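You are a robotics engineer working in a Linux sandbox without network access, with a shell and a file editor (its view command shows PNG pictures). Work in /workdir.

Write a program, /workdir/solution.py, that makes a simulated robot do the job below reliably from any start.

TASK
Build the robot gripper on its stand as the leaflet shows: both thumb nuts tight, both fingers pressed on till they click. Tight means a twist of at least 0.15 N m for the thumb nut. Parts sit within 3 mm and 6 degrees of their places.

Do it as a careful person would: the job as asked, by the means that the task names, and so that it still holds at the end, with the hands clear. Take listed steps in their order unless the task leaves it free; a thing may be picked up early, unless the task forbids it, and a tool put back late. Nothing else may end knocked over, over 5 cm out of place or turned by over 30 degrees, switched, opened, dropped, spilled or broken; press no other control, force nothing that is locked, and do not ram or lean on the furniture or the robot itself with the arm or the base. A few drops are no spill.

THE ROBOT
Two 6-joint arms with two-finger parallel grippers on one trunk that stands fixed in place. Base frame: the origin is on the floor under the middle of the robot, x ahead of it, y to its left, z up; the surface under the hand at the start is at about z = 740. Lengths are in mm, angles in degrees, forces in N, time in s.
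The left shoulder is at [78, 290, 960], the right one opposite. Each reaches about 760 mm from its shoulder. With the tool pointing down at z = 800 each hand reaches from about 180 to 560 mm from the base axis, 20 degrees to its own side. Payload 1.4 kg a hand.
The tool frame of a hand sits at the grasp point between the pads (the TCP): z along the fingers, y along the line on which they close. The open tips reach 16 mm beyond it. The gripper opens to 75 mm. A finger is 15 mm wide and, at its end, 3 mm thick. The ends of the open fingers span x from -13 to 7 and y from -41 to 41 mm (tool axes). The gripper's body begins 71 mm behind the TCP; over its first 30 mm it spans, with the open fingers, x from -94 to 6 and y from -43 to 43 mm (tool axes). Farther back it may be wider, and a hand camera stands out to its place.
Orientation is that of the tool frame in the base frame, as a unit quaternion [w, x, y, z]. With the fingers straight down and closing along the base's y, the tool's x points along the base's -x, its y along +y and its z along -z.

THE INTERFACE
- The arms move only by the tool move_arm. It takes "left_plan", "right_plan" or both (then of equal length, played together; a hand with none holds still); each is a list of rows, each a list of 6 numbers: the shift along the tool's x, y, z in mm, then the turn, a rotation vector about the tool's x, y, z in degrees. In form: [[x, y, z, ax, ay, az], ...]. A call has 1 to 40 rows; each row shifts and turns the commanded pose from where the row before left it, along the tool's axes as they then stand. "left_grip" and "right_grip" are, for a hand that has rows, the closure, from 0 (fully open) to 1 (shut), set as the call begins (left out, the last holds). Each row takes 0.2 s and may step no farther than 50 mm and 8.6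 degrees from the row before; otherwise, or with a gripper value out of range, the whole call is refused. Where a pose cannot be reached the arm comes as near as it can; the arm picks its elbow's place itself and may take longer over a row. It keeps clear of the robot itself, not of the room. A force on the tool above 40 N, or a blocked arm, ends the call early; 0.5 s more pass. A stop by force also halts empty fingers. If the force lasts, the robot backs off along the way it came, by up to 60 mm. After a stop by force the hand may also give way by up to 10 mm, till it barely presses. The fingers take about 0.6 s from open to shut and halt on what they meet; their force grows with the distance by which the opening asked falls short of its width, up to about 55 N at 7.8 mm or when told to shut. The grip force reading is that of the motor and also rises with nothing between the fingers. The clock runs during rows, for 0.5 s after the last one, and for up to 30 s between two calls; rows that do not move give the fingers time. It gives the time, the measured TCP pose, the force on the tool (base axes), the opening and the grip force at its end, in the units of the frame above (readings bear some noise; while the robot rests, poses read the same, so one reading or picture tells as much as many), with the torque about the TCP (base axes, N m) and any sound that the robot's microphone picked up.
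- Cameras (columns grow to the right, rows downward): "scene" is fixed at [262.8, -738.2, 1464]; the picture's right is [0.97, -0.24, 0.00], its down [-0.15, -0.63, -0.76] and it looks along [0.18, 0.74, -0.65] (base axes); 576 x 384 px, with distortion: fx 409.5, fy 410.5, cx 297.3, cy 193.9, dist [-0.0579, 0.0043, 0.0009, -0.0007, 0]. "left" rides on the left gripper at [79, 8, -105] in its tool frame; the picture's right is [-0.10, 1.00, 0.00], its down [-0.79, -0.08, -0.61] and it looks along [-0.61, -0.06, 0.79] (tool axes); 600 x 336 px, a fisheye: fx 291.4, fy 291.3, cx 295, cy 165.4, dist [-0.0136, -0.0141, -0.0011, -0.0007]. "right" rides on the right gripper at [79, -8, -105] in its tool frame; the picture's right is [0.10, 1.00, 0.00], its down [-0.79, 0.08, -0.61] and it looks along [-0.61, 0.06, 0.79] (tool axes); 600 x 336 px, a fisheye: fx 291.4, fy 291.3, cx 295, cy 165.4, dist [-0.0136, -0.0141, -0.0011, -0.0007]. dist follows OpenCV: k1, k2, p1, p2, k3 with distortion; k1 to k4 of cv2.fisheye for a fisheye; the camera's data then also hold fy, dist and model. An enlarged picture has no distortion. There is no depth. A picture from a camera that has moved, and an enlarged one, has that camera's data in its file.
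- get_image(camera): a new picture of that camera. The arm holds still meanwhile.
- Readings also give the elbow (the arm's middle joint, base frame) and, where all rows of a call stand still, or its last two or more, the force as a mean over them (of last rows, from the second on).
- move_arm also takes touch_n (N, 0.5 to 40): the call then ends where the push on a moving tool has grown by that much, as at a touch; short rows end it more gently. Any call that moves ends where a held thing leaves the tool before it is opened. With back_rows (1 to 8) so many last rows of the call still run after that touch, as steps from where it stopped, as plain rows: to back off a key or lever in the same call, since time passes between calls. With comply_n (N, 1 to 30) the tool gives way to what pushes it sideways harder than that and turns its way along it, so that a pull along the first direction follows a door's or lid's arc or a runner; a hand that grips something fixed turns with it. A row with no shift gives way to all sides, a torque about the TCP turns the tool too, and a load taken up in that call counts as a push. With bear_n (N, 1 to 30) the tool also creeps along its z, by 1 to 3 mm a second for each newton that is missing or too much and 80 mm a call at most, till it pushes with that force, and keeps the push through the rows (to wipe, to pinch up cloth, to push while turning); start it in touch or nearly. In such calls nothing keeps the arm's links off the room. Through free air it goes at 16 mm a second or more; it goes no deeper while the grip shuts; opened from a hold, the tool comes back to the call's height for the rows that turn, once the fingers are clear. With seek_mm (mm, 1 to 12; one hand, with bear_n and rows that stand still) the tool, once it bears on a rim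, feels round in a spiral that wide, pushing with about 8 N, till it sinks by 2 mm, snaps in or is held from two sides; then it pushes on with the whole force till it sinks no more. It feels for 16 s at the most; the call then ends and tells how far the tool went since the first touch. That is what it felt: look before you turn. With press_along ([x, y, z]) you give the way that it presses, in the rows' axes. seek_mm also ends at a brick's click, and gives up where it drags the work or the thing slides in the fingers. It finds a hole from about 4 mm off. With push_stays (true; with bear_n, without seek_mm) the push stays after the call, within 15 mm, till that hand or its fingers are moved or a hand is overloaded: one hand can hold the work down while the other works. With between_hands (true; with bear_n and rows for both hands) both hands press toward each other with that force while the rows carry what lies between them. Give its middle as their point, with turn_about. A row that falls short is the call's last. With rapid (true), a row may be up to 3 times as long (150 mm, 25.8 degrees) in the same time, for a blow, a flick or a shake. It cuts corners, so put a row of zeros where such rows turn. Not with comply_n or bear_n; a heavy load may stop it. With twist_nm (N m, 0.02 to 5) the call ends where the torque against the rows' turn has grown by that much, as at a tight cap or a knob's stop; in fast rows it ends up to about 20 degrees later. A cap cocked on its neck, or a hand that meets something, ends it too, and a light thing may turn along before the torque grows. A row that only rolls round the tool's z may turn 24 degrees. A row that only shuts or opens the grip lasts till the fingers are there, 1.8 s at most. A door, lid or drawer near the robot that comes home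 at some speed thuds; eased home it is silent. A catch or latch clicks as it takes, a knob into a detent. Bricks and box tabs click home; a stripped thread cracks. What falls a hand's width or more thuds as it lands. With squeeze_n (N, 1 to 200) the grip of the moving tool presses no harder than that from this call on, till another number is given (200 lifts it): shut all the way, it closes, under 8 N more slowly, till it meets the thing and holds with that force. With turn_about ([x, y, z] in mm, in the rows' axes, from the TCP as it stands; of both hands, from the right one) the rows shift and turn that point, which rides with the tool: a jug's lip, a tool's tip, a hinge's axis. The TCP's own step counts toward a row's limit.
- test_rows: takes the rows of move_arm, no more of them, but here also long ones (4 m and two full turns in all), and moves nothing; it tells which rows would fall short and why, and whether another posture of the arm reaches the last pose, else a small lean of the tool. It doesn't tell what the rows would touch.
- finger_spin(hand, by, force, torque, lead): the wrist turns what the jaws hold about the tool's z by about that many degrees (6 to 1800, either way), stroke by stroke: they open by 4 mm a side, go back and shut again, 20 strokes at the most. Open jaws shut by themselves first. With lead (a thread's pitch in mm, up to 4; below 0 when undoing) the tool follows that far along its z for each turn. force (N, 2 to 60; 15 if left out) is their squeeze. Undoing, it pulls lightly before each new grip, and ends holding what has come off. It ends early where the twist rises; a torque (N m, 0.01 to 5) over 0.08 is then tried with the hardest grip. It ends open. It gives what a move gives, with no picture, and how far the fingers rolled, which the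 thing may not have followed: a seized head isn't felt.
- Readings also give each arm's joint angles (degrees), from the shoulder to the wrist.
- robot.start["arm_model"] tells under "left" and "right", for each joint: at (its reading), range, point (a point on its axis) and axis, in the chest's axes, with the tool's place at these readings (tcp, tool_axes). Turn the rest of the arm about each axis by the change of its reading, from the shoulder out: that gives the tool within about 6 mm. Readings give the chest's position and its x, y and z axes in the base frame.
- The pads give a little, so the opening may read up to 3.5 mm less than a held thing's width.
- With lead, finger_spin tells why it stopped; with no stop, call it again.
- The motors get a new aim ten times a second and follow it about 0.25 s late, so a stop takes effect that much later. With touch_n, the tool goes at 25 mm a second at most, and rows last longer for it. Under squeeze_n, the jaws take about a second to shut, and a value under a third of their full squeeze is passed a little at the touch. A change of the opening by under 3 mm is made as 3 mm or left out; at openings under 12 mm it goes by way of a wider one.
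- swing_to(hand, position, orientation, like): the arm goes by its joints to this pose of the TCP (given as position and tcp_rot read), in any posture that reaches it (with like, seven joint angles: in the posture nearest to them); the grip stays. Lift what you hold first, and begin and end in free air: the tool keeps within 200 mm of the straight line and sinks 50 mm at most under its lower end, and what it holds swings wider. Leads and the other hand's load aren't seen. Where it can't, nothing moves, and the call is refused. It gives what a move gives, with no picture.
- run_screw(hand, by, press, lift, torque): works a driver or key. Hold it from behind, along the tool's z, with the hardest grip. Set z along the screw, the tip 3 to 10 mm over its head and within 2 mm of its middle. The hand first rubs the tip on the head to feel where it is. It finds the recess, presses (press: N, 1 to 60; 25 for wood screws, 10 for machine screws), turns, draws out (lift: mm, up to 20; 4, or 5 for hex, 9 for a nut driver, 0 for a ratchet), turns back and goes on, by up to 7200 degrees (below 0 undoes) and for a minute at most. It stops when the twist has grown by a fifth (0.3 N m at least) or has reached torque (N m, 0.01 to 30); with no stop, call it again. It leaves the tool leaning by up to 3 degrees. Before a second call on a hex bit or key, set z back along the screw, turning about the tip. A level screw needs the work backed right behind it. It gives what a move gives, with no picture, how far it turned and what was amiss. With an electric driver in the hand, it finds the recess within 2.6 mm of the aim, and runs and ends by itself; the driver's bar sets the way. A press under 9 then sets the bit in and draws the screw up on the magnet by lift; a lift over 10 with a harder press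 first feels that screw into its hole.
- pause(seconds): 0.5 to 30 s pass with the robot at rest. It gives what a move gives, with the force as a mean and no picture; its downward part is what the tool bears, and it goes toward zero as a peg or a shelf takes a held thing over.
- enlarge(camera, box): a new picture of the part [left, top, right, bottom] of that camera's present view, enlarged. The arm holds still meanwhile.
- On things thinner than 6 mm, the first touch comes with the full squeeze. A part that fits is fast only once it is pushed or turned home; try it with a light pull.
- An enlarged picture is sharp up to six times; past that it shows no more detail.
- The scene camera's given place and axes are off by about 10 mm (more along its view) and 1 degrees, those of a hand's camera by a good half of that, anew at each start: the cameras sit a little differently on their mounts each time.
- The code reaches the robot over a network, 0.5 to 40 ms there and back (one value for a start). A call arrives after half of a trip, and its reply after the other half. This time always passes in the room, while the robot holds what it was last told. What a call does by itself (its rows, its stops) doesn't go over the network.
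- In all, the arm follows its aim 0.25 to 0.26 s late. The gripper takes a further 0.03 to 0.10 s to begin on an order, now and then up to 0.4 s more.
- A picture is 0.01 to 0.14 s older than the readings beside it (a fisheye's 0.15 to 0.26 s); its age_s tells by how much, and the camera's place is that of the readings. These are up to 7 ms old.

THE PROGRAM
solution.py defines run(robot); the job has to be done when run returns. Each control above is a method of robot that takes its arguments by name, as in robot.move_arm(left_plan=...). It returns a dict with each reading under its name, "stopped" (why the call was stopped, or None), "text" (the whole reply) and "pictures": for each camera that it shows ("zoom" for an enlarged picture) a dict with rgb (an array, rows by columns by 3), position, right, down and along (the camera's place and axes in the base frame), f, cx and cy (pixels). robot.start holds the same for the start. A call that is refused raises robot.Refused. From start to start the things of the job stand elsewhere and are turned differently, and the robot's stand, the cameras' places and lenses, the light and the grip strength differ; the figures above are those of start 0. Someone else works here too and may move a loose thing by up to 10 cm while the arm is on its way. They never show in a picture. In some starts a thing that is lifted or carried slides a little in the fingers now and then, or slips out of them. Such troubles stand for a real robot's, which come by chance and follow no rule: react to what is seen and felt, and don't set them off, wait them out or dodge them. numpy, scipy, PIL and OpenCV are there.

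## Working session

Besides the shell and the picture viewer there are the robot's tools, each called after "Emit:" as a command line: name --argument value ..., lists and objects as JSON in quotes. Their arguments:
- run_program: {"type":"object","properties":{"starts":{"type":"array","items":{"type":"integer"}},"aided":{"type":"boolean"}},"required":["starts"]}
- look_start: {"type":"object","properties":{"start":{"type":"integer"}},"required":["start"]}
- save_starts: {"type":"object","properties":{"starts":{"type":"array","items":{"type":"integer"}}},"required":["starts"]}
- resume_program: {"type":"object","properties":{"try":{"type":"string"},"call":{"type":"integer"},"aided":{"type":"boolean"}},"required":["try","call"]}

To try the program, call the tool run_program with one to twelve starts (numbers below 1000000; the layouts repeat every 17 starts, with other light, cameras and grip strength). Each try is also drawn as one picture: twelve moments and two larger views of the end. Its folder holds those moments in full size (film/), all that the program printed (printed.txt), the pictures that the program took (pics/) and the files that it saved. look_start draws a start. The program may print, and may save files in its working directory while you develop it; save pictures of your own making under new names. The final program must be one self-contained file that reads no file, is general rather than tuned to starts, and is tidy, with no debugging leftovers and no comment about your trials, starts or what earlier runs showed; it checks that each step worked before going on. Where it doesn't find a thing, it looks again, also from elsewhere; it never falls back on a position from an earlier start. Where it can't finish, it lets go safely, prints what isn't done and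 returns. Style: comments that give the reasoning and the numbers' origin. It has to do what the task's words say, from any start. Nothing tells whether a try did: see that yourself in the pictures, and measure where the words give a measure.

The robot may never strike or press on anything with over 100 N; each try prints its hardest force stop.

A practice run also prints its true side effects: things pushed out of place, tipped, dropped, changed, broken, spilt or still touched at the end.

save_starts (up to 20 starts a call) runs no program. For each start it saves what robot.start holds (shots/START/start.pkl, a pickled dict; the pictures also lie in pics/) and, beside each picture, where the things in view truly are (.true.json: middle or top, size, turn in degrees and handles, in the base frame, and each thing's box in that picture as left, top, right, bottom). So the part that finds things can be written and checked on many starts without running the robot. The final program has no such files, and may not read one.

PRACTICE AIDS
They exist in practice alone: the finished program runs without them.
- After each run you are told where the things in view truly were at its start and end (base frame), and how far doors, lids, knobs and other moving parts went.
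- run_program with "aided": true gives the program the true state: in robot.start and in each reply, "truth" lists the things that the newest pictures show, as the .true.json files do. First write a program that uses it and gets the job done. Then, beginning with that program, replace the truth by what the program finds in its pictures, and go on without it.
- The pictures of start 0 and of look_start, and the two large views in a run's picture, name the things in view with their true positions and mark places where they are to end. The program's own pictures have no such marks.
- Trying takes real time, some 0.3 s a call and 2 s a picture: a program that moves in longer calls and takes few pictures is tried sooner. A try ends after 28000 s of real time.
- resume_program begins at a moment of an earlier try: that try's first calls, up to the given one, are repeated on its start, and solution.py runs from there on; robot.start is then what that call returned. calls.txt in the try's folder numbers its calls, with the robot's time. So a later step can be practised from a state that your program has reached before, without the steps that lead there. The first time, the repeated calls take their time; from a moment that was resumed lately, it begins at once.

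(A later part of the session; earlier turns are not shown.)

```bash
cd /workdir; for s in 174 178 180 185; do echo "== $s"; grep -vE 'TEXT \[stops so far: [0-9]+\]$|blob|review' runs/054_start$s/log.txt | grep -B9 -A1 'missed the pinion' | cut -c1-200; done
```

```text
== 174
 349  480.8 checkpoint 5 cpu 90.61
 349  480.8 plan pinion@[310, 243, 749]/0.77 1.56 [[l [310. 243.] 14 20 0.20] [l seat 14 20 1.36]]
 352  488.6  locate 0 [305] 0.73 [ 0.34 -0.16  0.84 -0.07 -0.21  0.03]
 354  490.7  locate 0 [321] 0.71 [ 0.25 -0.71 -0.17 -0.08 -0.17  0.03]
 354  490.7  at grip [ 0.58  3.43  2.29 -0.77  0.06  0.2 ]
 355  492.0    nudge [0.   0.58 0.   0.35 0.11 0.  ] [ 0.01  0.87 -0.04  0.18  0.26 -0.14]
 356  492.0  locate 0 [311] 0.69 [ 0.21 -0.24  0.28  0.02 -0.22 -0.09]
 356  492.0  at grip [ 0.04 -0.37 -1.41  0.19  0.29 -0.3 ]
 357  494.4  shut 20.30 14.00 34.30
 358  495.5 HALT the jaws missed the pinion, and may have upset it
 365  504.2 plan pinion@[309, 244, 749]/0.70 1.83 [[r [309. 244.] 14 30 0.44] [r seat 14 30 1.38]]
== 178
 292  393.0  locate 0 [297] 0.73 [-0.47 -0.6  -0.69  0.07 -0.05 -0.1 ]
 292  393.0  at grip [-0.06  3.36  4.99 -0.93  0.03  0.01]
 293  394.3    nudge [ 0.    0.43  0.35  0.   -0.08  0.  ] [ 0.08  0.74  0.28  0.06 -0.04 -0.  ]
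 294  394.3  locate 0 [292] 0.71 [-0.29 -0.74  0.66  0.07 -0.02 -0.15]
 294  394.3  at grip [ 0.32 -0.91 -2.94  0.14  0.08 -0.06]
 295  395.6    nudge [ 0.   -0.34  0.    0.   -0.08 -0.21] [-0.14 -0.04  0.03 -0.03 -0.21 -0.4 ]
 296  395.6  locate 0 [302] 0.74 [ 0.55  1.12  0.05  0.02 -0.04 -0.12]
 296  395.6  at grip [-0.29 -1.15 -2.57  0.11 -0.14 -0.32]
 297  398.2  shut 20.80 14.00 31.40
 298  399.3 HALT the jaws missed the pinion, and may have upset it
 307  411.0 plan pinion@[536, 127, 749]/0.82 1.37 [[l [536. 127.] 14 20 0.20] [l seat 14 20 1.18]]
== 180
 296  409.0 checkpoint 5 cpu 94.99
 296  409.0 plan pinion@[283, 37, 750]/0.76 1.13 [[r [283.  37.] 14 0 0.00] [r seat 14 0 1.13]]
 300  418.1  locate 0 [0] 0.00 [-4.09 11.51  0.89  0.02 -0.12 -0.58]
 300  418.1 HALT the pinion is not where it was
 305  428.4 plan pinion@[231, 23, 750]/0.73 4.82 [[r [231.  23.] 14 20 1.36] [r seat 14 20 3.46]]
 309  437.6  locate 0 [245 168 168] 0.76 [-1.16  1.38  1.71  0.02 -0.   -0.1 ]
 311  439.8  locate 0 [262] 0.73 [ 0.47  0.52 -0.7   0.03  0.04 -0.03]
 311  439.8  at grip [-0.76  0.95 -0.27  0.01  0.09 -0.23]
 312  442.2  shut 20.30 14.00 33.20
 313  443.4 HALT the jaws missed the pinion, and may have upset it
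 319  455.3 plan pinion@[231, 23, 750]/0.73 5.43 [[r [231.  23.] 14 40 3.32] [r seat 14 40 2.11]]
== 185
 289  387.2 checkpoint 5 cpu 75.12
 289  387.2 plan pinion@[430, -93, 750]/0.73 1.37 [[r [430. -93.] 14 20 0.20] [r seat 14 20 1.18]]
 293  396.6  locate 0 [338] 0.78 [-0.41  0.01  0.29  0.03 -0.15 -0.14]
 295  398.7  locate 0 [346] 0.75 [ 0.13  0.31  0.31  0.03 -0.11 -0.16]
 295  398.7  at grip [-0.14  1.35  1.31 -0.28  0.02  0.28]
 296  400.0    nudge [ 0.    0.18  0.    0.   -0.39  0.26] [ 0.04  0.47 -0.04 -0.   -0.43  0.26]
 297  400.0  locate 0 [345] 0.77 [ 0.34  0.18  0.26  0.01 -0.19 -0.14]
 297  400.0  at grip [-1.02 -1.01 -1.85  0.32  0.12 -0.06]
 298  402.7  shut 20.60 14.00 31.90
 299  403.8 HALT the jaws missed the pinion, and may have upset it
 304  410.4 plan pinion@[428, -91, 750]/0.77 1.98 [[l [428. -91.] 14 30 0.44] [l seat 14 30 1.54]]
 308  419.6  locate 0 [267 171 172] 0.64 [ 0.16 -1.71 -0.08  0.03 -0.07 -0.14]
 310  421.8  locate 0 [268] 0.65 [ 0.63  1.14 -0.16  0.05 -0.13 -0.05]
 310  421.8  at grip [-0.52  3.9   0.65 -0.42 -0.18 -0.09]
 311  423.1    nudge [0.   0.   0.1  0.44 1.03 0.  ] [ 0.02  0.01  0.22  0.38  0.77 -0.03]
 312  423.1  locate 0 [302] 0.73 [-0.54 -0.56  0.41 -0.02 -0.14 -0.11]
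 312  423.1  at grip [-0.97 -0.26 -0.78  0.5   0.03 -0.37]
 313  425.6  shut 20.40 14.00 31.50
 314  426.7 HALT the jaws missed the pinion, and may have upset it
 320  438.1 plan pinion@[429, -90, 750]/0.75 3.05 [[r [429. -90.] 14 40 0.89] [r seat 14 40 2.16]]
```

```bash
cd /workdir; f(){ grep -vE 'TEXT \[stops so far: [0-9]+\]$|blob|review|nudge' runs/054_start$1/log.txt | grep -B$3 -A2 "$2" | cut -c1-190; }; echo 170; f 170 'cover had to' 7; echo 183; f 183 'cover had to' 7; echo 177; f 177 'out of the right' 8; f 177 'keeps the rack' 8;  echo 180; f 180 'missed the rack' 7; echo 185; f 185 'other way round' 3
```

```text
170
 390  510.3 plan cover@[624, -336, 761]/0.86 13.93 [[r [ 624. -336.] 56 47 9.17 skew 12.81] [r seat 56 50 4.07]]
 393  518.2  locate 0 [230] 0.80 [-1.36 -1.57  0.3   0.    0.36 -0.22]
 395  520.3  locate 0 [202] 0.78 [ 0.51 -0.37 -0.26 -0.05  0.33  0.09]
 395  520.3  at grip [ 1.06 -0.86  0.93  0.35 -0.22  0.03]
 396  523.0  shut 55.80 56.00 32.40
 398  524.8  in hand 0.42 [-0.85  0.09 -0.96 13.49  0.34 -2.62] 55.80 
 400  532.9  in hand 0.47 [-0.63  0.17  1.14 -0.61  0.28 -1.67] 55.80 
 404  539.0 HALT the cover had to be put down
 406  541.5 plan cover@[338, -295, 743]/0.86 13.19 [[r [ 338. -295.] 56 40 4.01] [r seat 56 40 3.64]]
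 409  545.5  locate 0 [270 173 172] 0.87 [-0.74 -1.58  1.08  0.2  -0.1   0.12]
183
 467  616.2  locate 0 [266] 0.85 [ 0.45  0.23  0.42 -0.13  0.35  0.07]
 467  616.2  at grip [ 1.15 -1.77  1.76  0.22 -0.2  -0.05]
 469  617.5  locate 0 [249] 0.82 [ 0.21 -0.3  -0.55 -0.13  0.28  0.03]
 469  617.5  at grip [-0.33  1.07 -0.76 -0.08 -0.26  0.18]
 470  620.2  shut 55.70 56.00 33.20
 472  622.0  in hand 0.83 [-0.51  0.44  0.44  6.26 -0.37 -4.48] 55.70 
 474  630.5  in hand 0.72 [ 0.    0.03  0.08  0.    0.14 -0.04] 55.70 
 478  636.7 HALT the cover had to be put down
 480  639.1 plan cover@[338, -259, 743]/0.84 11.36 [[l [ 338. -259.] 56 40 1.73] [l seat 56 40 4.08]]
 484  649.4  locate 0 [248 167 168] 0.84 [-1.19 -0.11  0.29  0.19  0.12 -0.11]
177
1023 1369.0  at grip [ 0.19 -0.31  0.88 -0.02 -0.13 -0.24]
1024 1371.8  shut 14.70 16.00 32.20
1026 1373.6  in hand 0.64 [-1.37  0.53  2.06 -0.32 -3.94 -0.58] 14.70 
1026 1373.6 plan finger pad@[335, -279, 752]/0.62 2.92 [[r seat 16 26 2.92]]
1027 1375.9  watcher True 1545 200 367.53 0.17 0.05
1030 1380.6  in hand 0.63 [ 1.88  0.03  3.11 -1.65 -2.01 -0.72] 14.70 
1032 1380.6   observe 23.9 [fing:96/0.68 fing:270/0.83 cove:203/0.78 thum:97/0.67 pini:55/0.11 fing:57/0.48 fing:124/0.65 cove:30/0.74] [ 0.2  0.  -0.3 -0.4  0.2 -0.2  0.   0.1  0.   0.8  0.
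1032 1380.6   gate [-0.36  3.43 10.18  2.27 -2.89  1.73]
1032 1380.6 HALT out of the right arm's reach
1032 1380.6 plan finger pad@[565, -113, 943]/0.62 14.76 [[r [ 340. -130.] 16 24 0.29] [r [ 340. -130.] 16 50 2.24] [r seat 16 50 5.23]]
1034 1386.5  in hand 0.60 [-0.15  0.03  0.21  0.06  0.03 -0.14] 14.70 
 510  675.4   gate [-1.19 -2.4  -8.93 -0.47  1.6  -0.19]
 512  677.2   gate [-0.86 -1.23  0.   -0.06  0.22 -0.05]
 514  677.2   observe 18.0 [rack:621/0.68 stand:72/0.28 deck:523/0.83 pini:216/0.33 rack:422/0.62 stand:132/0.63 shel:68/0.90 deck:391/0.80 pini:129/0.25] [-0.2  0.   0.2 -0.2  0.3 -0.2] [-0
 514  677.2   gate [-1.37 -0.36  0.    0.08  0.65  0.36]
 515  678.7   gate [-0.58  0.69  0.    0.15  0.41  0.47]
 516  679.8   gate [ 0.11 -0.95  0.    0.07  0.32 -0.09]
 517  680.9   gate [-1.31  3.73  0.    0.94  0.59  0.29]
 518  682.0   gate [ 0.49 -2.07  0.   -0.39  0.11 -0.48]
 519  683.2 HALT something keeps the rack from lining up
 520  684.9 plan rack@[582, -111, 858]/0.84 11.27 [[r seat 16 30 11.27]]
 521  687.5  watcher True 2119 200 356.46 0.05 0.05
180
 372  541.8 SEATED pinion [-0.59  1.4   0.02  0.24  0.12  0.  ] 0.62
 372  541.8 checkpoint 6 cpu 116.82
 372  541.8 plan rack@[556, -60, 757]/0.81 13.97 [[r [557. -60.] 8 30 4.17] [r [ 340. -300.] 8 30 1.41] [r [ 340. -300.] 8 20 0.20] [r seat 8 20 0.20]]
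 376  555.5  locate 0 [190 60] 0.66 [-0.33 -0.7   0.86  0.05  0.05 -0.01]
 378  557.6  locate 0 [220] 0.71 [ 0.14 -0.12 -0.18  0.24  0.2   0.07]
 378  557.6  at grip [ 1.05  0.56  0.85  0.2  -0.1  -0.25]
 379  560.0  shut 11.50 8.00 31.10
 380  561.1 HALT the jaws missed the rack, and may have upset it
 385  567.9 plan rack@[555, -60, 757]/0.76 12.25 [[r [555. -60.] 8 40 2.69] [r [320. 280.] 8 40 1.17] [l [320. 280.] 8 20 0.20] [l seat 8 20 0.20]]
 388  576.5  locate 0 [160 29] 0.67 [-1.98 -0.23  1.38  0.19  0.09 -0.08]
185
 406  545.2 checkpoint 7 cpu 95.37
 406  545.2 plan rack@[366, 155, 757]/0.71 10.66 [[l [366. 155.] 8 50 4.73] [l seat 8 50 4.92]]
 409  553.4  locate 1 [170 229] 0.55 [-0.44 -2.51  1.73 -1.14 -0.05 -0.45]
 409  553.4 HALT the rack lies the other way round
 409  553.4 plan rack@[367, 153, 757]/0.71 2.61 [[r [367. 153.] 8 30 0.45] [r seat 8 30 1.15]]
 413  560.7  locate 1 [71 279] 0.64 [-2.31 -2.52  0.5  -0.14  0.02  0.29]
 413  560.7 HALT the rack lies the other way round
 413  560.7 plan rack@[367, 156, 757]/0.71 9.56 [[l [367. 156.] 8 0 0.00] [l [340.   0.] 8 0 0.00] [r [340.   0.] 16 20 0.34] [r seat 16 20 1.71]]
 417  569.0  locate 0 [215 51] 0.63 [-0.14  1.54  0.66  0.4   0.15  0.05]
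```

```bash
cd /workdir; grep -vE 'TEXT \[stops so far: [0-9]+\]$|blob|review|nudge|gate' runs/054_start181/log.txt | sed -n '/plan shell/,/SEATED shell/p' | cut -c1-210 | awk '{ if ($3=="observe") {print $1,$3,$4} else print }' | head -120
```

```text
 203  288.1 plan shell@[453, 409, 762]/0.65 0.97 [[l [453. 409.] 56 30 0.44] [l seat 56 30 0.52]]
 206  293.6  locate 0 [141] 0.73 [-1.17 -1.75  1.12 -0.2  -0.82 -0.08]
 208  295.7  locate 0 [128] 0.62 [ 1.07 -0.65  0.41 -0.1  -0.65 -0.22]
 208  295.7  at grip [ 0.27  1.25 -0.47 -0.02 -0.21  0.41]
 209  298.4  shut 55.50 56.00 32.70
 211  300.1  in hand 0.64 [0.23 0.05 0.85 0.18 1.19 0.31] 55.50 
 211  300.1 plan shell@[456, 410, 762]/0.65 0.65 [[l seat 56 31 0.65]]
 212  303.0  watcher True 4584 200 335.16 0.28 -0.18
 215  307.9  in hand 0.64 [ 0.05 -0.03 -0.03 -0.04  0.04  0.04] 55.50 
217 observe 13.4
221 observe 14.4
224 observe 14.8
230 observe 15.3
 231  319.9   dip to -1.80 [-1.22 -0.21  0.48  0.27  0.88  0.  ] [-7.6  5.3  1.6]
 232  320.9   sink to -2.00 [-0.6  -0.05  2.47  0.02  0.36  0.07] [ 7.6 -5.3  0.3]
234 observe 12.9
 234  320.9  down [-0.24  0.54  2.1   0.13  0.32  0.05]
238 observe 14.6
242 observe 14.9
 243  327.4   dip to -1.80 [-0.77 -0.06  0.53  0.08  0.41  0.07] [-7.9  4.1  1.6]
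 244  328.3   sink to -2.00 [ 0.78  1.17  2.05 -0.13  0.35  0.31] [ 6.9 -4.2  1. ]
246 observe 14.0
 246  328.3  down [-0.13 -0.24  1.93 -0.21  0.45 -0.11]
250 observe 15.5
 251  332.3   dip to -1.80 [-1.46  0.91  1.07  0.36  0.78 -0.08] [-5.8  3.8 -0.1]
 252  333.2   sink to -2.00 [-0.75  0.08  1.39 -0.02 -0.05  0.07] [ 6.5 -3.7 -0.6]
254 observe 13.1
 254  333.2  down [-0.24  0.41  2.31  0.09 -0.17  0.21]
 258  341.0  watcher True 4591 200 437.73 0.07 -0.24
262 observe 14.1
268 observe 14.2
 269  349.4   dip to -1.80 [-1.11 -0.53  0.39  0.96  0.52  0.04] [-5.1  4.2  2.4]
 270  350.4   sink to -2.00 [-0.16 -0.47  2.43  0.17  0.01  0.17] [ 7.3 -5.9 -0.1]
272 observe 13.7
 272  350.4  down [-0.33 -0.12  2.03  0.31 -0.06  0.05]
276 observe 14.2
280 observe 14.3
 281  356.7   dip to -1.80 [-0.5   0.4   0.58  0.49  0.17  0.08] [-4.4  3.2  2.6]
 282  357.7   sink to -2.00 [ 1.16  1.32  2.12  0.41 -0.15  0.38] [ 6.8 -4.4  0. ]
284 observe 14.2
 284  357.7  down [ 0.    0.84  1.66  0.68 -0.08  0.14]
288 observe 14.8
292 observe 14.0
 293  364.2   dip to -1.80 [-0.36 -0.58  1.94 -0.08  0.24  0.23] [-2.6  2.9  1.9]
 294  365.1   sink to -2.00 [ 0.06 -0.7   0.32 -0.12  0.11  0.2 ] [ 3.5 -3.2  4.4]
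296 observe 14.8
 296  365.1  down [ 0.37 -0.86  1.67  0.06  0.04  0.24]
300 observe 14.8
305 observe 14.6
 306  372.8   dip to -1.80 [-0.02 -1.92  1.9   0.08  0.13  0.12] [-2.9  1.7  2.1]
 307  373.7   sink to -2.00 [ 1.22 -1.4   2.73 -0.12 -0.31  0.13] [ 7.6 -6.2 -0.7]
309 observe 15.1
 309  373.7  down [ 0.38 -1.68  2.37  0.   -0.23 -0.  ]
 312  377.4 HALT the shell won't go in
 313  379.1 plan shell@[467, -47, 801]/0.65 9.65 [[l seat 56 31 9.65]]
 314  380.8  watcher True 4548 200 437.44 0.03 -0.25
 317  382.9  in hand 0.64 [ 0.43 -0.09  0.98 -0.14  0.59  0.04] 55.50 
319 observe 15.7
323 observe 14.7
327 observe 14.3
 328  391.1   dip to -1.80 [0.86 0.8  2.66 0.64 0.48 0.18] [-3.7  3.5  2.6]
 329  392.1   sink to -2.00 [-0.22 -0.43  2.29  0.17 -0.3   0.1 ] [ 6.5 -4.3  0.1]
331 observe 14.2
 331  392.1  down [ 0.01 -0.17  2.32  0.23 -0.4   0.04]
335 observe 14.0
338 observe 14.2
 339  397.5   dip to -1.80 [-0.1  -0.44  2.58  0.44 -0.26  0.03] [-4.9  4.1  1.2]
 340  398.4   sink to -2.00 [-0.1  -0.11  0.5   0.17  0.03  0.1 ] [ 5.4 -3.7  5.6]
342 observe 14.4
 342  398.4  down [-0.07 -0.37  1.44  0.57 -0.02  0.11]
347 observe 14.3
 347  402.1   pressed 6 False [-0.06 -0.42  1.5   0.55 -0.01  0.11]
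352 observe 14.8
 352  405.8   pressed 12 False [-0.1  -0.46  1.52  0.51 -0.01  0.15]
356 observe 13.4
360 observe 14.4
 363  414.7   dip to -1.80 [-0.18 -0.03  2.26 -0.02  0.47  0.19] [-3.   2.8  1.3]
 364  415.6   sink to -2.00 [-0.75 -1.29  0.52  0.08  0.22  0.04] [ 3.2 -1.8  6.4]
366 observe 15.5
 366  415.6  down [-0.25 -0.99  1.73  0.23  0.18  0.05]
 370  424.1  watcher True 4574 200 437.32 0.22 0.14
376 observe 14.1
381 observe 14.4
 382  433.4   dip to -1.80 [-1.28 -0.88  0.48  0.6   0.65 -0.32] [-7.1  4.1  0.4]
 383  434.4   sink to -2.00 [ 0.39 -0.38  1.83  0.14 -0.05  0.05] [ 8.6 -5.2 -0.1]
385 observe 15.0
 385  434.4  down [ 0.51 -0.17  2.06  0.02 -0.04  0.  ]
389 observe 16.0
393 observe 13.9
 394  440.8   dip to -1.80 [-1.79 -1.74  2.02  0.37  0.52 -0.28] [-2.6  2.9  1.3]
 395  441.7   sink to -2.00 [-0.62 -0.89  1.55  0.04 -0.12 -0.23] [ 6.8 -6.   0.4]
397 observe 15.8
 397  441.7  down [ 0.57 -0.35  2.52 -0.37 -0.3   0.12]
401 observe 15.5
404 observe 16.3
 405  447.2   dip to -1.80 [-0.9   0.2   0.97  0.1   0.35  0.22] [-3.   1.7  2.2]
 406  448.1   sink to -2.00 [-0.38 -0.13  0.83  0.03  0.27  0.21] [ 1.1 -1.3  3.2]
408 observe 14.6
 408  448.1  down [ 0.14  0.25  2.15 -0.01  0.27  0.07]
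412 observe 15.3
418 observe 15.7
423 observe 15.8
 424  460.5   dip to -1.80 [-1.51 -0.53  1.89  0.21  0.68  0.03] [-3.2  2.4  1.4]
 425  461.4   sink to -2.00 [ 1.    0.09  2.83 -0.27 -0.11  0.25] [ 7.5 -5.1  0.2]
427 observe 16.3
 427  461.4  down [ 0.75 -0.08  2.17 -0.2  -0.13  0.22]
 430  465.1 HALT the shell won't go in
 431  466.8 plan shell@[467, -45, 801]/0.65 15.79 [[l [460. 340.] 56 33 0.55] [l [460. 340.] 56 50 2.06] [l seat 56 50 4.19]]
 432  470.7 STOP move_arm stopped in row 14 (left hand): the arm was blocked; the commanded pose is now the measured one
 432  470.7 TEXT [stops so far: 1 stopped in row 14 (left hand): the arm was blocked; the commanded pose is now the measured one]
 432  470.7 HALT the left arm met something on its way
 433  471.4 plan shell@[467, -45, 801]/0.65 15.79 [[l [460. 340.] 56 33 0.55] [l [460. 340.] 56 50 2.06] [l seat 56 50 4.19]]
 435  474.9  in hand 0.67 [-0.34 -0.05  0.61  1.21 -0.05  0.67] 55.10 
 439  480.7 plan shell@[460, 340, 762]/0.65 8.25 [[l [460. 340.] 56 50 2.06] [l seat 56 50 4.19]]
 442  483.1  locate 0 [174] 0.93 [ 0.07 -2.83 -0.06 -0.06  0.37  0.06]
 444  485.2  locate 0 [105] 0.74 [ 3.07 -2.75 -0.48 -0.03  0.11 -1.99]
 444  485.2  at grip [ 4.3   4.46 -1.19  0.92  0.05  1.68]
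 446  486.5  locate 0 [70] 0.85 [-0.04  4.85  0.1  -0.22  0.15  0.84]
 446  486.5  at grip [-1.03 -5.46  0.18  0.91 -0.41 -1.18]
 448  487.8  locate 0 [77] 0.88 [ 0.29  0.86 -0.29 -0.15 -0.1  -0.49]
```

```bash
cd /workdir; python dev/kv.py 054_start181 352 475 cols=2 size=700; grep -E '^ *(352|475) ' runs/054_start181/log.txt | cut -c1-250; for r in runs/054_start*; do grep -h 'SEATED shell' $r/log.txt; done
```

```text
4
 352  405.8   observe 14.8 [shel:226/0.61 stand:215/0.59 driv:73/0.39 moto:77/0.44 shel:238/0.88 stand:788/0.69 capa:43/0.64 driv:44/0.51 moto:115/0.68] [-0.  -0.  -0.1  0.1 -0.   0. ] [ 0.4 -0.2 -0. ]
 352  405.8   pressed 12 False [-0.1  -0.46  1.52  0.51 -0.01  0.15]
 475  514.6   observe 16.5 [shel:111/0.94 stand:248/0.35 driv:27/0.18 moto:95/0.64 shel:284/0.81 stand:665/0.80 capa:34/0.70 driv:41/0.32 moto:89/0.49] [-1.5 -0.3  1.2  0.1  2.   0.1] [-0.  -0.1  0. ]
 475  514.6   guesses [0.74]
 475  514.6 SEATED shell [-1.51 -0.27  1.18  0.17  1.96  0.13] 0.74
 475  514.6 checkpoint 4 cpu 81.73
 475  514.6 plan deck@[325, 384, 748]/0.82 4.14 [[l [325. 384.] 56 20 0.76] [l seat 56 20 3.38]]
 240  343.6 SEATED shell [-0.92 -0.16  0.35 -0.06  1.55  0.48] 0.72
 350  431.9 SEATED shell [ 0.27 -0.22  0.09 -0.06  0.21 -0.09] 0.68
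 380  576.5 SEATED shell [ 0.2   0.09  0.01 -0.13  0.35 -0.07] 0.73
 305  431.6 SEATED shell [ 0.41 -0.26  0.21 -0.01 -0.38  0.06] 0.73
 311  411.1 SEATED shell [ 0.26 -0.09  0.62 -0.04 -0.12  0.11] 0.63
 252  340.6 SEATED shell [ 0.52 -0.36  0.48  0.1  -0.03 -0.07] 0.68
 260  371.8 SEATED shell [-0.73  0.32 -0.14 -0.06  0.41  0.03] 0.76
 262  372.1 SEATED shell [-0.33  0.4  -0.18 -0.03  0.49  0.17] 0.72
 475  514.6 SEATED shell [-1.51 -0.27  1.18  0.17  1.96  0.13] 0.74
 289  397.6 SEATED shell [-0.79 -0.35  0.41  0.09  1.69  0.23] 0.69
 253  349.4 SEATED shell [ 0.08  0.06 -0.08  0.    0.38 -0.11] 0.81
 248  336.8 SEATED shell [-0.29 -0.43 -0.29 -0.11  0.73  0.08] 0.72
```

View /workdir/tmp/m.png

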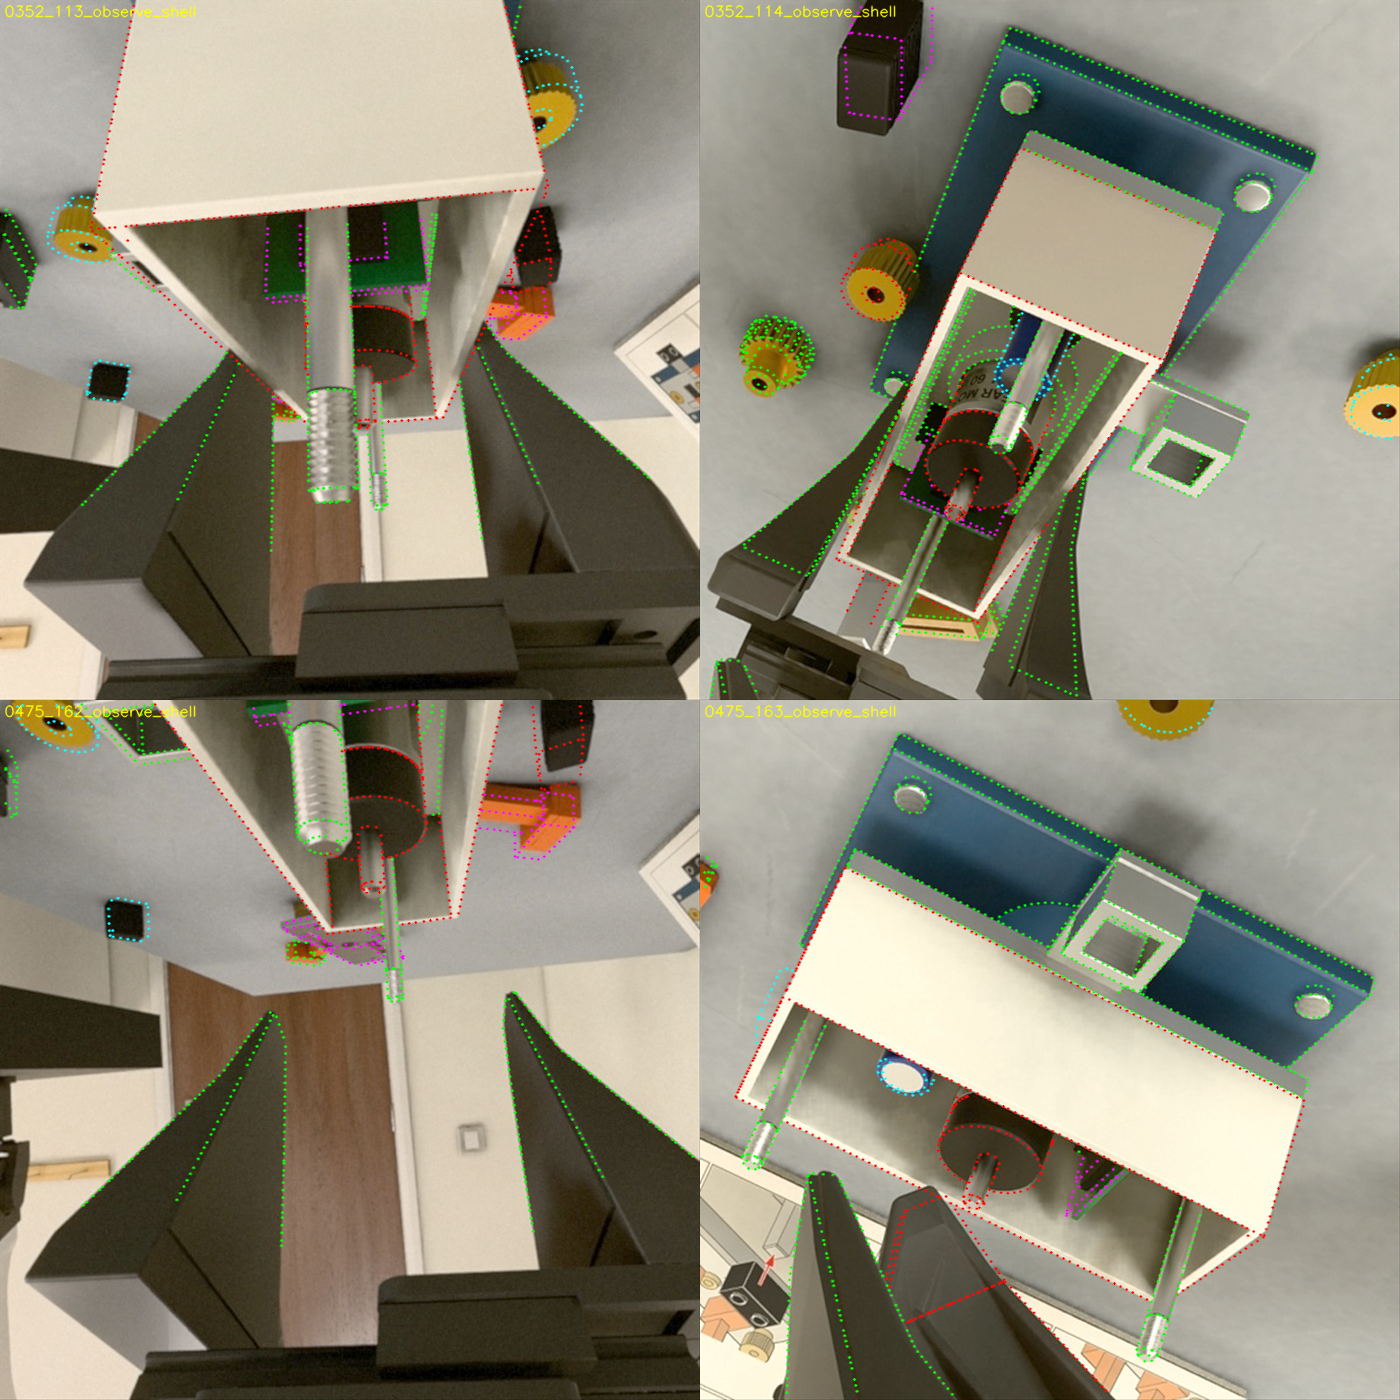

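```bash
cd /workdir; cat src/e_arm.py
```

```text
from d_shapes import *


# ----------------------------------------------------------------------------------------------
# One arm: its readings, its errors, and moves that allow for the friction in its joints.
# ----------------------------------------------------------------------------------------------

# A joint follows only once its aim leads it by a dead band. Degrees, from slow moves both ways all
# over the workspace: a fixed part, and a part for each 300 mm of the hand's lever about the joint.
BAND = np.array([0.37, 0.05, 0.30, 0.60, 0.70, 0.58])
BAND_PER_LOAD = np.array([0.0, 0.92, 0.50, 0.90, 0.30, 0.0])
SAG = np.array([0.0, -0.08, -0.18, 0.0, 0.0, 0.0])  # where the middle of the band lies, for each 300 mm
STIFFNESS = np.radians([80.0, 80.0, 80.0, 10.0, 10.0, 10.0]) * 1000  # N mm for each degree of lead

# What sets the true pose apart from the read one, with usual values and their spread: the joints'
# zeros (6), their sag under the hand's weight (6), their play (6), the camera's seat on the hand (6),
# and the shift (3) and tilt (2) of the arm's foot.
USUAL_ERRORS = np.r_[0, 0, -0.5, 0, 0, 0, 0, 0.42, 0.49, 1.13, 1.84, 0, -0.19, -0.05, -0.02, -0.05, -0.12, -0.12,
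                     np.zeros(6), 2.77, -0.43, -2.37, 0, -0.86]
ERROR_SPREAD = np.r_[0.45, 0.2, 0.25, 2.7, 1.5, 2.2, 0.01, 0.1, 0.15, 0.2, 0.4, 0.01, np.full(6, 0.03),
                     4, 4, 9, 0.45, 0.45, 0.45, 1.3, 1.3, 1.3, 0.22, 0.22]

# The robot stops a hand that comes near its own body. These balls on the hand (x, y, z, radius) and
# this corner of the shoulder beam (x, lowest z, highest z) match what test_rows tells, to about 12 mm.
GUARD_BALLS = np.array([(-22, 32, -46, 34), (-22, -32, -46, 34), (-73, 0, -149, 46), (79, 0, -125, 15), (0, 0, 0, 6)], float)
GUARD_BEAM = 171, 800, 864
UPPER_ARM_RADIUS = 54


class Halt(Exception):
    """A step can't go on as planned."""


class Arm:
    def __init__(self, robot, side):
        self.robot, self.side = robot, side
        self.told = Chain(robot.start["arm_model"][side], np.array(robot.start["chest position"], float))
        # The readings are best for a hand that hangs 330 mm before its shoulder, whatever the zeros are.
        hanging = pose(rot_y(180), self.told.foot * [1, 1, 0] + [330, 0, 900])
        self.drift = self.told.jacobian(self.told.joints(hanging))[:3]
        self.errors = USUAL_ERRORS.copy()
        self.forget_fix()
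        self.lens = robot.start["pictures"][side]
        self.trim = np.zeros((2, 6))  # what the dead bands lately came to beyond BAND, backward and forward
        self.kick = np.tile([0.12, 0, 0, -0.1, -0.05, 0], (2, 1))  # the same for short pulses
        self.opening = OPEN  # as ordered
        self.greys = []  # the middling colour of each wide picture, which is the table's
        self.held, self.span = None, 0.0  # (thing, its pose in the tool frame), and its width there
        self.lost_aim = True  # the commanded pose is known only roughly until the next swing_to
        self.snapped = False  # whether the microphone has caught a snap
        self.twin, self.reply = None, robot.start  # the other arm, and the answer to this one's last move
        self.note(robot.start)
        self.aim = self.read.copy()
        self.told_mount = inv(self.told.tool(self.read)) @ camera_pose(self.lens)

    def take(self, reply):
        """Note the answer to a move. It counts for both arms, since an idle one creeps by a few mm."""
        self.reply, self.snapped = reply, self.snapped or "snap" in reply["text"]
        self.note(reply)
        self.twin.note(reply)

    def note(self, reply):
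        """Merge the joint readings (good to 0.04 degrees) with the pose reading (0.15 mm, 0.05 degrees)."""
        q = np.array(reply[self.side + "_joint angles"], float)[JOINTS]
        told = pose(Rotation.from_quat(np.roll(reply[self.side + "_tcp_rot"], -1)).as_matrix(),
                    reply[self.side + "_position"])
        T, weight = self.told.tool(q), np.repeat([0.04 / 0.15, 0.04 / 0.05], 3)
        J = self.told.jacobian(q) * weight[:, None]
        miss = np.r_[told[:3, 3] - T[:3, 3], turn_of(told[:3, :3] @ T[:3, :3].T)] * weight
        self.read = q + np.linalg.solve(J.T @ J + np.eye(6), J.T @ miss)
        self.width = float(reply[self.side + "_width"])
        self.force = np.array(reply[self.side + "_contact_force"], float)  # dev
        self.moment = np.array(reply[self.side + "_moment"], float)  # dev

    # The true pose ---------------------------------------------------------------------------

    def true_chain(self, errors):
        return self.told.as_built(errors[24:27] - self.drift @ errors[:6], errors[27:])

    def forget_fix(self):
        """Close pictures correct the chain for one place and posture; go back to the one for all places."""
        self.chain, self.fixed = self.true_chain(self.errors), False

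    def loads(self, q):
        """The lever of the hand's weight about each joint, in units of 300 mm."""
        places, turns = self.told.links(q)
        weight = places[3] + 55 * turns[3][..., 2]
        levers = [np.sum((weight - p) * turns[0][..., 0], -1) for p in places[:3]]
        nod = -self.chain.sign * np.cross(turns[1][..., 0], weight - places[3])[..., 2]
        return np.stack([0 * nod] + levers + [nod, 0 * nod], -1) / 300

    def band(self, q):
        return BAND + BAND_PER_LOAD * np.abs(self.loads(q))

    def lift(self, q):
        """The lead that bears the part in hand, which the robot's own controller knows nothing of."""
        weight = self.held[0].kind.mass * 9.81 if self.held else 0.0
        return np.degrees(self.told.jacobian(q)[2]) * weight / STIFFNESS

    def at_rest(self):
        """The aims that lie in the middle of the dead bands."""
        return self.read + SAG * self.loads(self.read) + self.lift(self.read)

    def slack(self):
        """Where each joint stands in its play, from -1 to 1."""
        return np.clip((self.aim - self.read) / (0.7 * self.band(self.read)), -1, 1)

    def bias(self, q, slack, errors=None):
        errors = self.errors if errors is None else errors
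        return errors[:6] + errors[6:12] * self.loads(q) + errors[12:18] * slack

    def joints(self):
        return self.read + self.bias(self.read, self.slack())

    def tool(self):
        return self.chain.tool(self.joints())

    def mount(self, errors=None):
        return self.told_mount @ delta((self.errors if errors is None else errors)[18:24])

    def camera(self):
        return self.tool() @ self.mount()

    def margin(self, q):
        """Degrees from true joint angles to the limits, which hold for the read ones; 3 mm to the
        robot's guard count as a degree."""
        read = q - self.errors[:6]
        (shoulder, elbow, _, wrist), turns = self.told.links(np.nan_to_num(read))
        balls = wrist[..., None, :] + (self.told.hand + GUARD_BALLS[:, :3]) @ np.swapaxes(turns[3], -1, -2)
        front, low, high = GUARD_BEAM
        beam = np.hypot(np.maximum(balls[..., 0] - front, 0), np.maximum(np.abs(balls[..., 2] - (low + high) / 2) - (high - low) / 2, 0))
        to, along = balls - shoulder[..., None, :], unit(elbow - shoulder)[..., None, :]
        upper = norm(to - np.maximum((to * along).sum(-1), -60)[..., None] * along) - UPPER_ARM_RADIUS
        return np.minimum(self.chain.margin(read), ((np.minimum(beam, upper) - GUARD_BALLS[:, 3]).min(-1) - 8) / 3)

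    # Moves -----------------------------------------------------------------------------------

    def send(self, aims, opening=None, **options):
        """Play commanded joint angles, a row for each; steps that are too long for a row are split.
        Tells whether the call ran to its end."""
        rows, before, longest = [], self.aim, 3 if options.get("rapid") else 1
        was = self.aim, self.read  # dev
        for aim in aims:
            for count in range(1, 60):
                tools = self.told.tool(np.linspace(before, aim, count + 1))
                steps = np.array([delta_of(inv(a) @ b) for a, b in zip(tools, tools[1:])])
                if norm(steps[:, :3]).max() < 49 * longest and norm(steps[:, 3:]).max() < 8.5 * longest:
                    break
            rows += steps.tolist()
            before = aim
        if opening is not None:
            self.opening = float(np.clip(opening, 0, OPEN))
        for first in range(0, len(rows), 40):
            order = {self.side + "_plan": rows[first:first + 40], self.side + "_grip": 1 - self.opening / OPEN}
            self.take(self.robot.move_arm(**order, **options))
            if self.reply["stopped"] or "out of reach" in self.reply["text"]:
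                self.aim, self.lost_aim = self.read.copy(), True
                return False
        self.aim = np.array(before, float)
        DATA('send', side=self.side, was=was, aims=aims, read=self.read, band=self.band(self.read), loads=self.loads(self.read), held=self.held and self.held[0].kind.name, trim=self.trim, force=self.force)  # dev
        return True

    def lead(self, path):
        """The aims under which the true joints follow a path: each moving joint is led by its dead
        band, and one that has nothing to do keeps its aim. Also gives each joint's last direction."""
        start = self.joints()
        path = np.vstack([start, path])
        moving = np.ptp(path, axis=0) > 0.025
        aims, way, now = [], np.zeros(6), self.aim - start
        for before, q in zip(path, path[1:]):
            way = np.where(moving & (np.abs(q - before) > 0.004), np.sign(q - before), way)
            band = self.band(q) + np.where(way > 0, self.trim[1], self.trim[0])
            aims.append(np.where(way != 0, q - self.bias(q, way) + way * band + self.lift(q), start + now))
        return np.array(aims), way

    def follow(self, path, opening=None, rest=1, free=True, **options):
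        """Move along true joint angles, and stand still for rest rows. In free air, what the joints
        fall short by goes into the dead bands for the next move."""
        aims, way = self.lead(path)
        done = self.send(np.vstack([aims, np.tile(aims[-1], (rest, 1))]), opening, **options)
        DATA('follow', goal=path[-1], got=self.joints(), way=way, free=free, rest=rest, J=self.chain.jacobian(self.joints()))  # dev
        if done and free and rest:
            short = np.clip((path[-1] - self.joints()) * way, -0.5, 0.5)
            self.trim = np.clip(self.trim + 0.35 * short * [way < 0, way > 0], -0.5, 0.5)
        return done

    def paced(self, corners, step=42.0):
        """A joint path through corners, at step mm a row, easing off toward its end."""
        corners = np.vstack([self.joints(), corners])
        fine = np.vstack([np.linspace(a, b, 12, endpoint=False) for a, b in zip(corners, corners[1:])] + [corners[-1]])
        tools = self.chain.tool(fine)
        turned = np.degrees(norm((tools[1:, :3, :3] - tools[:-1, :3, :3]).reshape(-1, 9)) / np.sqrt(2))
        along = np.r_[0, np.cumsum(np.maximum(norm(np.diff(tools[:, :3, 3], axis=0)), 5.6 * turned) + 1e-6)]
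        marks, pace = [along[-1]], min(step, 3.0)
        while marks[-1] > 1.3 * pace:
            marks.append(marks[-1] - pace)
            pace = min(step, 2.4 * pace)
        return np.array([np.interp(marks[::-1], along, angle) for angle in fine.T]).T

    def straight(self, goal, start=None):
        """Joint angles along the straight line to a tool pose, 6 mm apart at most."""
        start = self.tool() if start is None else start
        change = turn_of(goal[:3, :3] @ start[:3, :3].T)
        shares = np.linspace(0, 1, int(max(norm(goal[:3, 3] - start[:3, 3]) / 6, norm(change) / 3)) + 2)[1:]
        path = self.chain.joints(poses(np.array([turn(s * change) for s in shares]) @ start[:3, :3],
                                       start[:3, 3] + np.outer(shares, goal[:3, 3] - start[:3, 3])))
        if self.margin(path).min() < 0.5:
            raise Halt("out of the %s arm's reach" % self.side)
        return path

    def glide(self, goal, step=14.0, opening=None, **options):
        return self.follow(self.paced(self.straight(goal), step), opening, **options)

    def nudge(self, point, miss, tolerance):
        """Make up for a small miss (shift of a point, turn) with as few joints as will do, since each
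        adds an error of its own. A joint that is led steadily sticks and then jumps by half a degree, so
        it gets a pulse instead; afterwards all aims rest in the middle of their dead bands."""
        J, miss = self.chain.jacobian(self.joints(), point) / tolerance[:, None], miss / tolerance
        cost, step = miss @ miss, None
        for mask in range(1, 64):
            used = (mask >> np.arange(6)) % 2 == 1
            tried = np.zeros(6)
            tried[used] = np.linalg.solve(J[:, used].T @ J[:, used] + 0.02 * np.eye(used.sum()), J[:, used].T @ miss)
            left = np.sum((J @ tried - miss) ** 2) + np.sum((J * used * (0.04 + 0.15 * np.abs(tried))) ** 2)
            if left < cost:
                cost, step = left, tried
        if step is None:
            return False
        way, before = np.sign(step), self.joints()
        rest = self.at_rest()
        pulse = rest + way * (self.band(self.read) + np.where(way > 0, self.kick[1], self.kick[0])) + step / 0.75
        self.send([pulse, pulse, rest + step])
        short = np.clip((step - self.joints() + before) * way, -0.3, 0.3)
        self.kick = np.clip(self.kick + 0.8 * short * [way < 0, way > 0], -0.6, 1.0)
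        LOG('   nudge', step, self.joints() - before)  # dev
        return True

    def push(self, point, force, rows=4):
        """Lead the joints so far that the hand pushes with a force (N, base axes) at a point."""
        torque = np.degrees(self.chain.jacobian(self.joints(), point)[:3].T @ force)
        aim = self.read + torque / STIFFNESS + np.tanh(torque / STIFFNESS / 0.3) * self.band(self.read)
        return self.send(np.vstack([np.linspace(self.aim, aim, rows + 1)[1:], aim, aim]))

    def relax(self, rows=1, opening=None):
        """Take the lead off all joints, so that the hand bears on nothing."""
        return self.send(np.linspace(self.aim, self.at_rest(), rows + 1)[1:], opening)

    def wait(self, rows=1, opening=None, **options):
        return self.send(np.tile(self.aim, (rows, 1)), opening, **options)

    def find_aim(self):
        """Rows are steps from the commanded pose, which drifts from the one reckoned here by about 1 mm in
        30 calls, and which a stop leaves unknown. A swing to the very place of the hand fixes it again."""
        aim = self.at_rest()
        T = self.told.tool(aim)
        try:
            self.take(self.robot.swing_to(hand=self.side, position=T[:3, 3].tolist(),
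                                          orientation=np.roll(Rotation.from_matrix(T[:3, :3]).as_quat(), 1).tolist(),
                                          like=np.insert(aim, 2, 0).tolist()))
        except self.robot.Refused:
            return
        if not self.reply["stopped"]:
            self.aim, self.lost_aim = aim, False

    # Pictures --------------------------------------------------------------------------------

    def pixel(self, point):
        """Where a point (camera frame) lies in the plain fisheye picture."""
        angle = np.arctan2(norm(point[..., :2]), point[..., 2])
        bent = angle * (1 + sum(k * angle ** (2 * i + 2) for i, k in enumerate(self.lens["dist"])))
        return self.lens["f"] * bent[..., None] * unit(point[..., :2]) + [self.lens["cx"], self.lens["cy"]]

    def picture(self, centre, radius):
        """An enlarged picture of a ball round centre (base frame), with the state of the arm."""
        seen = apply(inv(self.camera()), centre)
        size = np.array(self.lens["rgb"].shape[1::-1])
        half = np.clip(self.lens["f"] * np.arctan(radius / norm(seen)), 50, size[1] / 2)  # 50: sixfold
        middle = np.clip(self.pixel(seen), half, size - half)
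        box = np.r_[middle - half, middle + half].round().astype(int).tolist()
        picture = Picture(self.robot.enlarge(camera=self.side, box=box)["pictures"]["zoom"])
        picture.arm, picture.read, picture.slack = self, self.read.copy(), self.slack()
        picture.pose, picture.hand = self.camera(), (hand_model(round(self.width, 1)), inv(self.mount()))
        if radius >= 100 or not self.greys:
            self.greys.append(np.median(picture.logs[::4, ::4].reshape(-1, 3), 0))
        picture.grey = np.median(self.greys, 0)
        return picture
```

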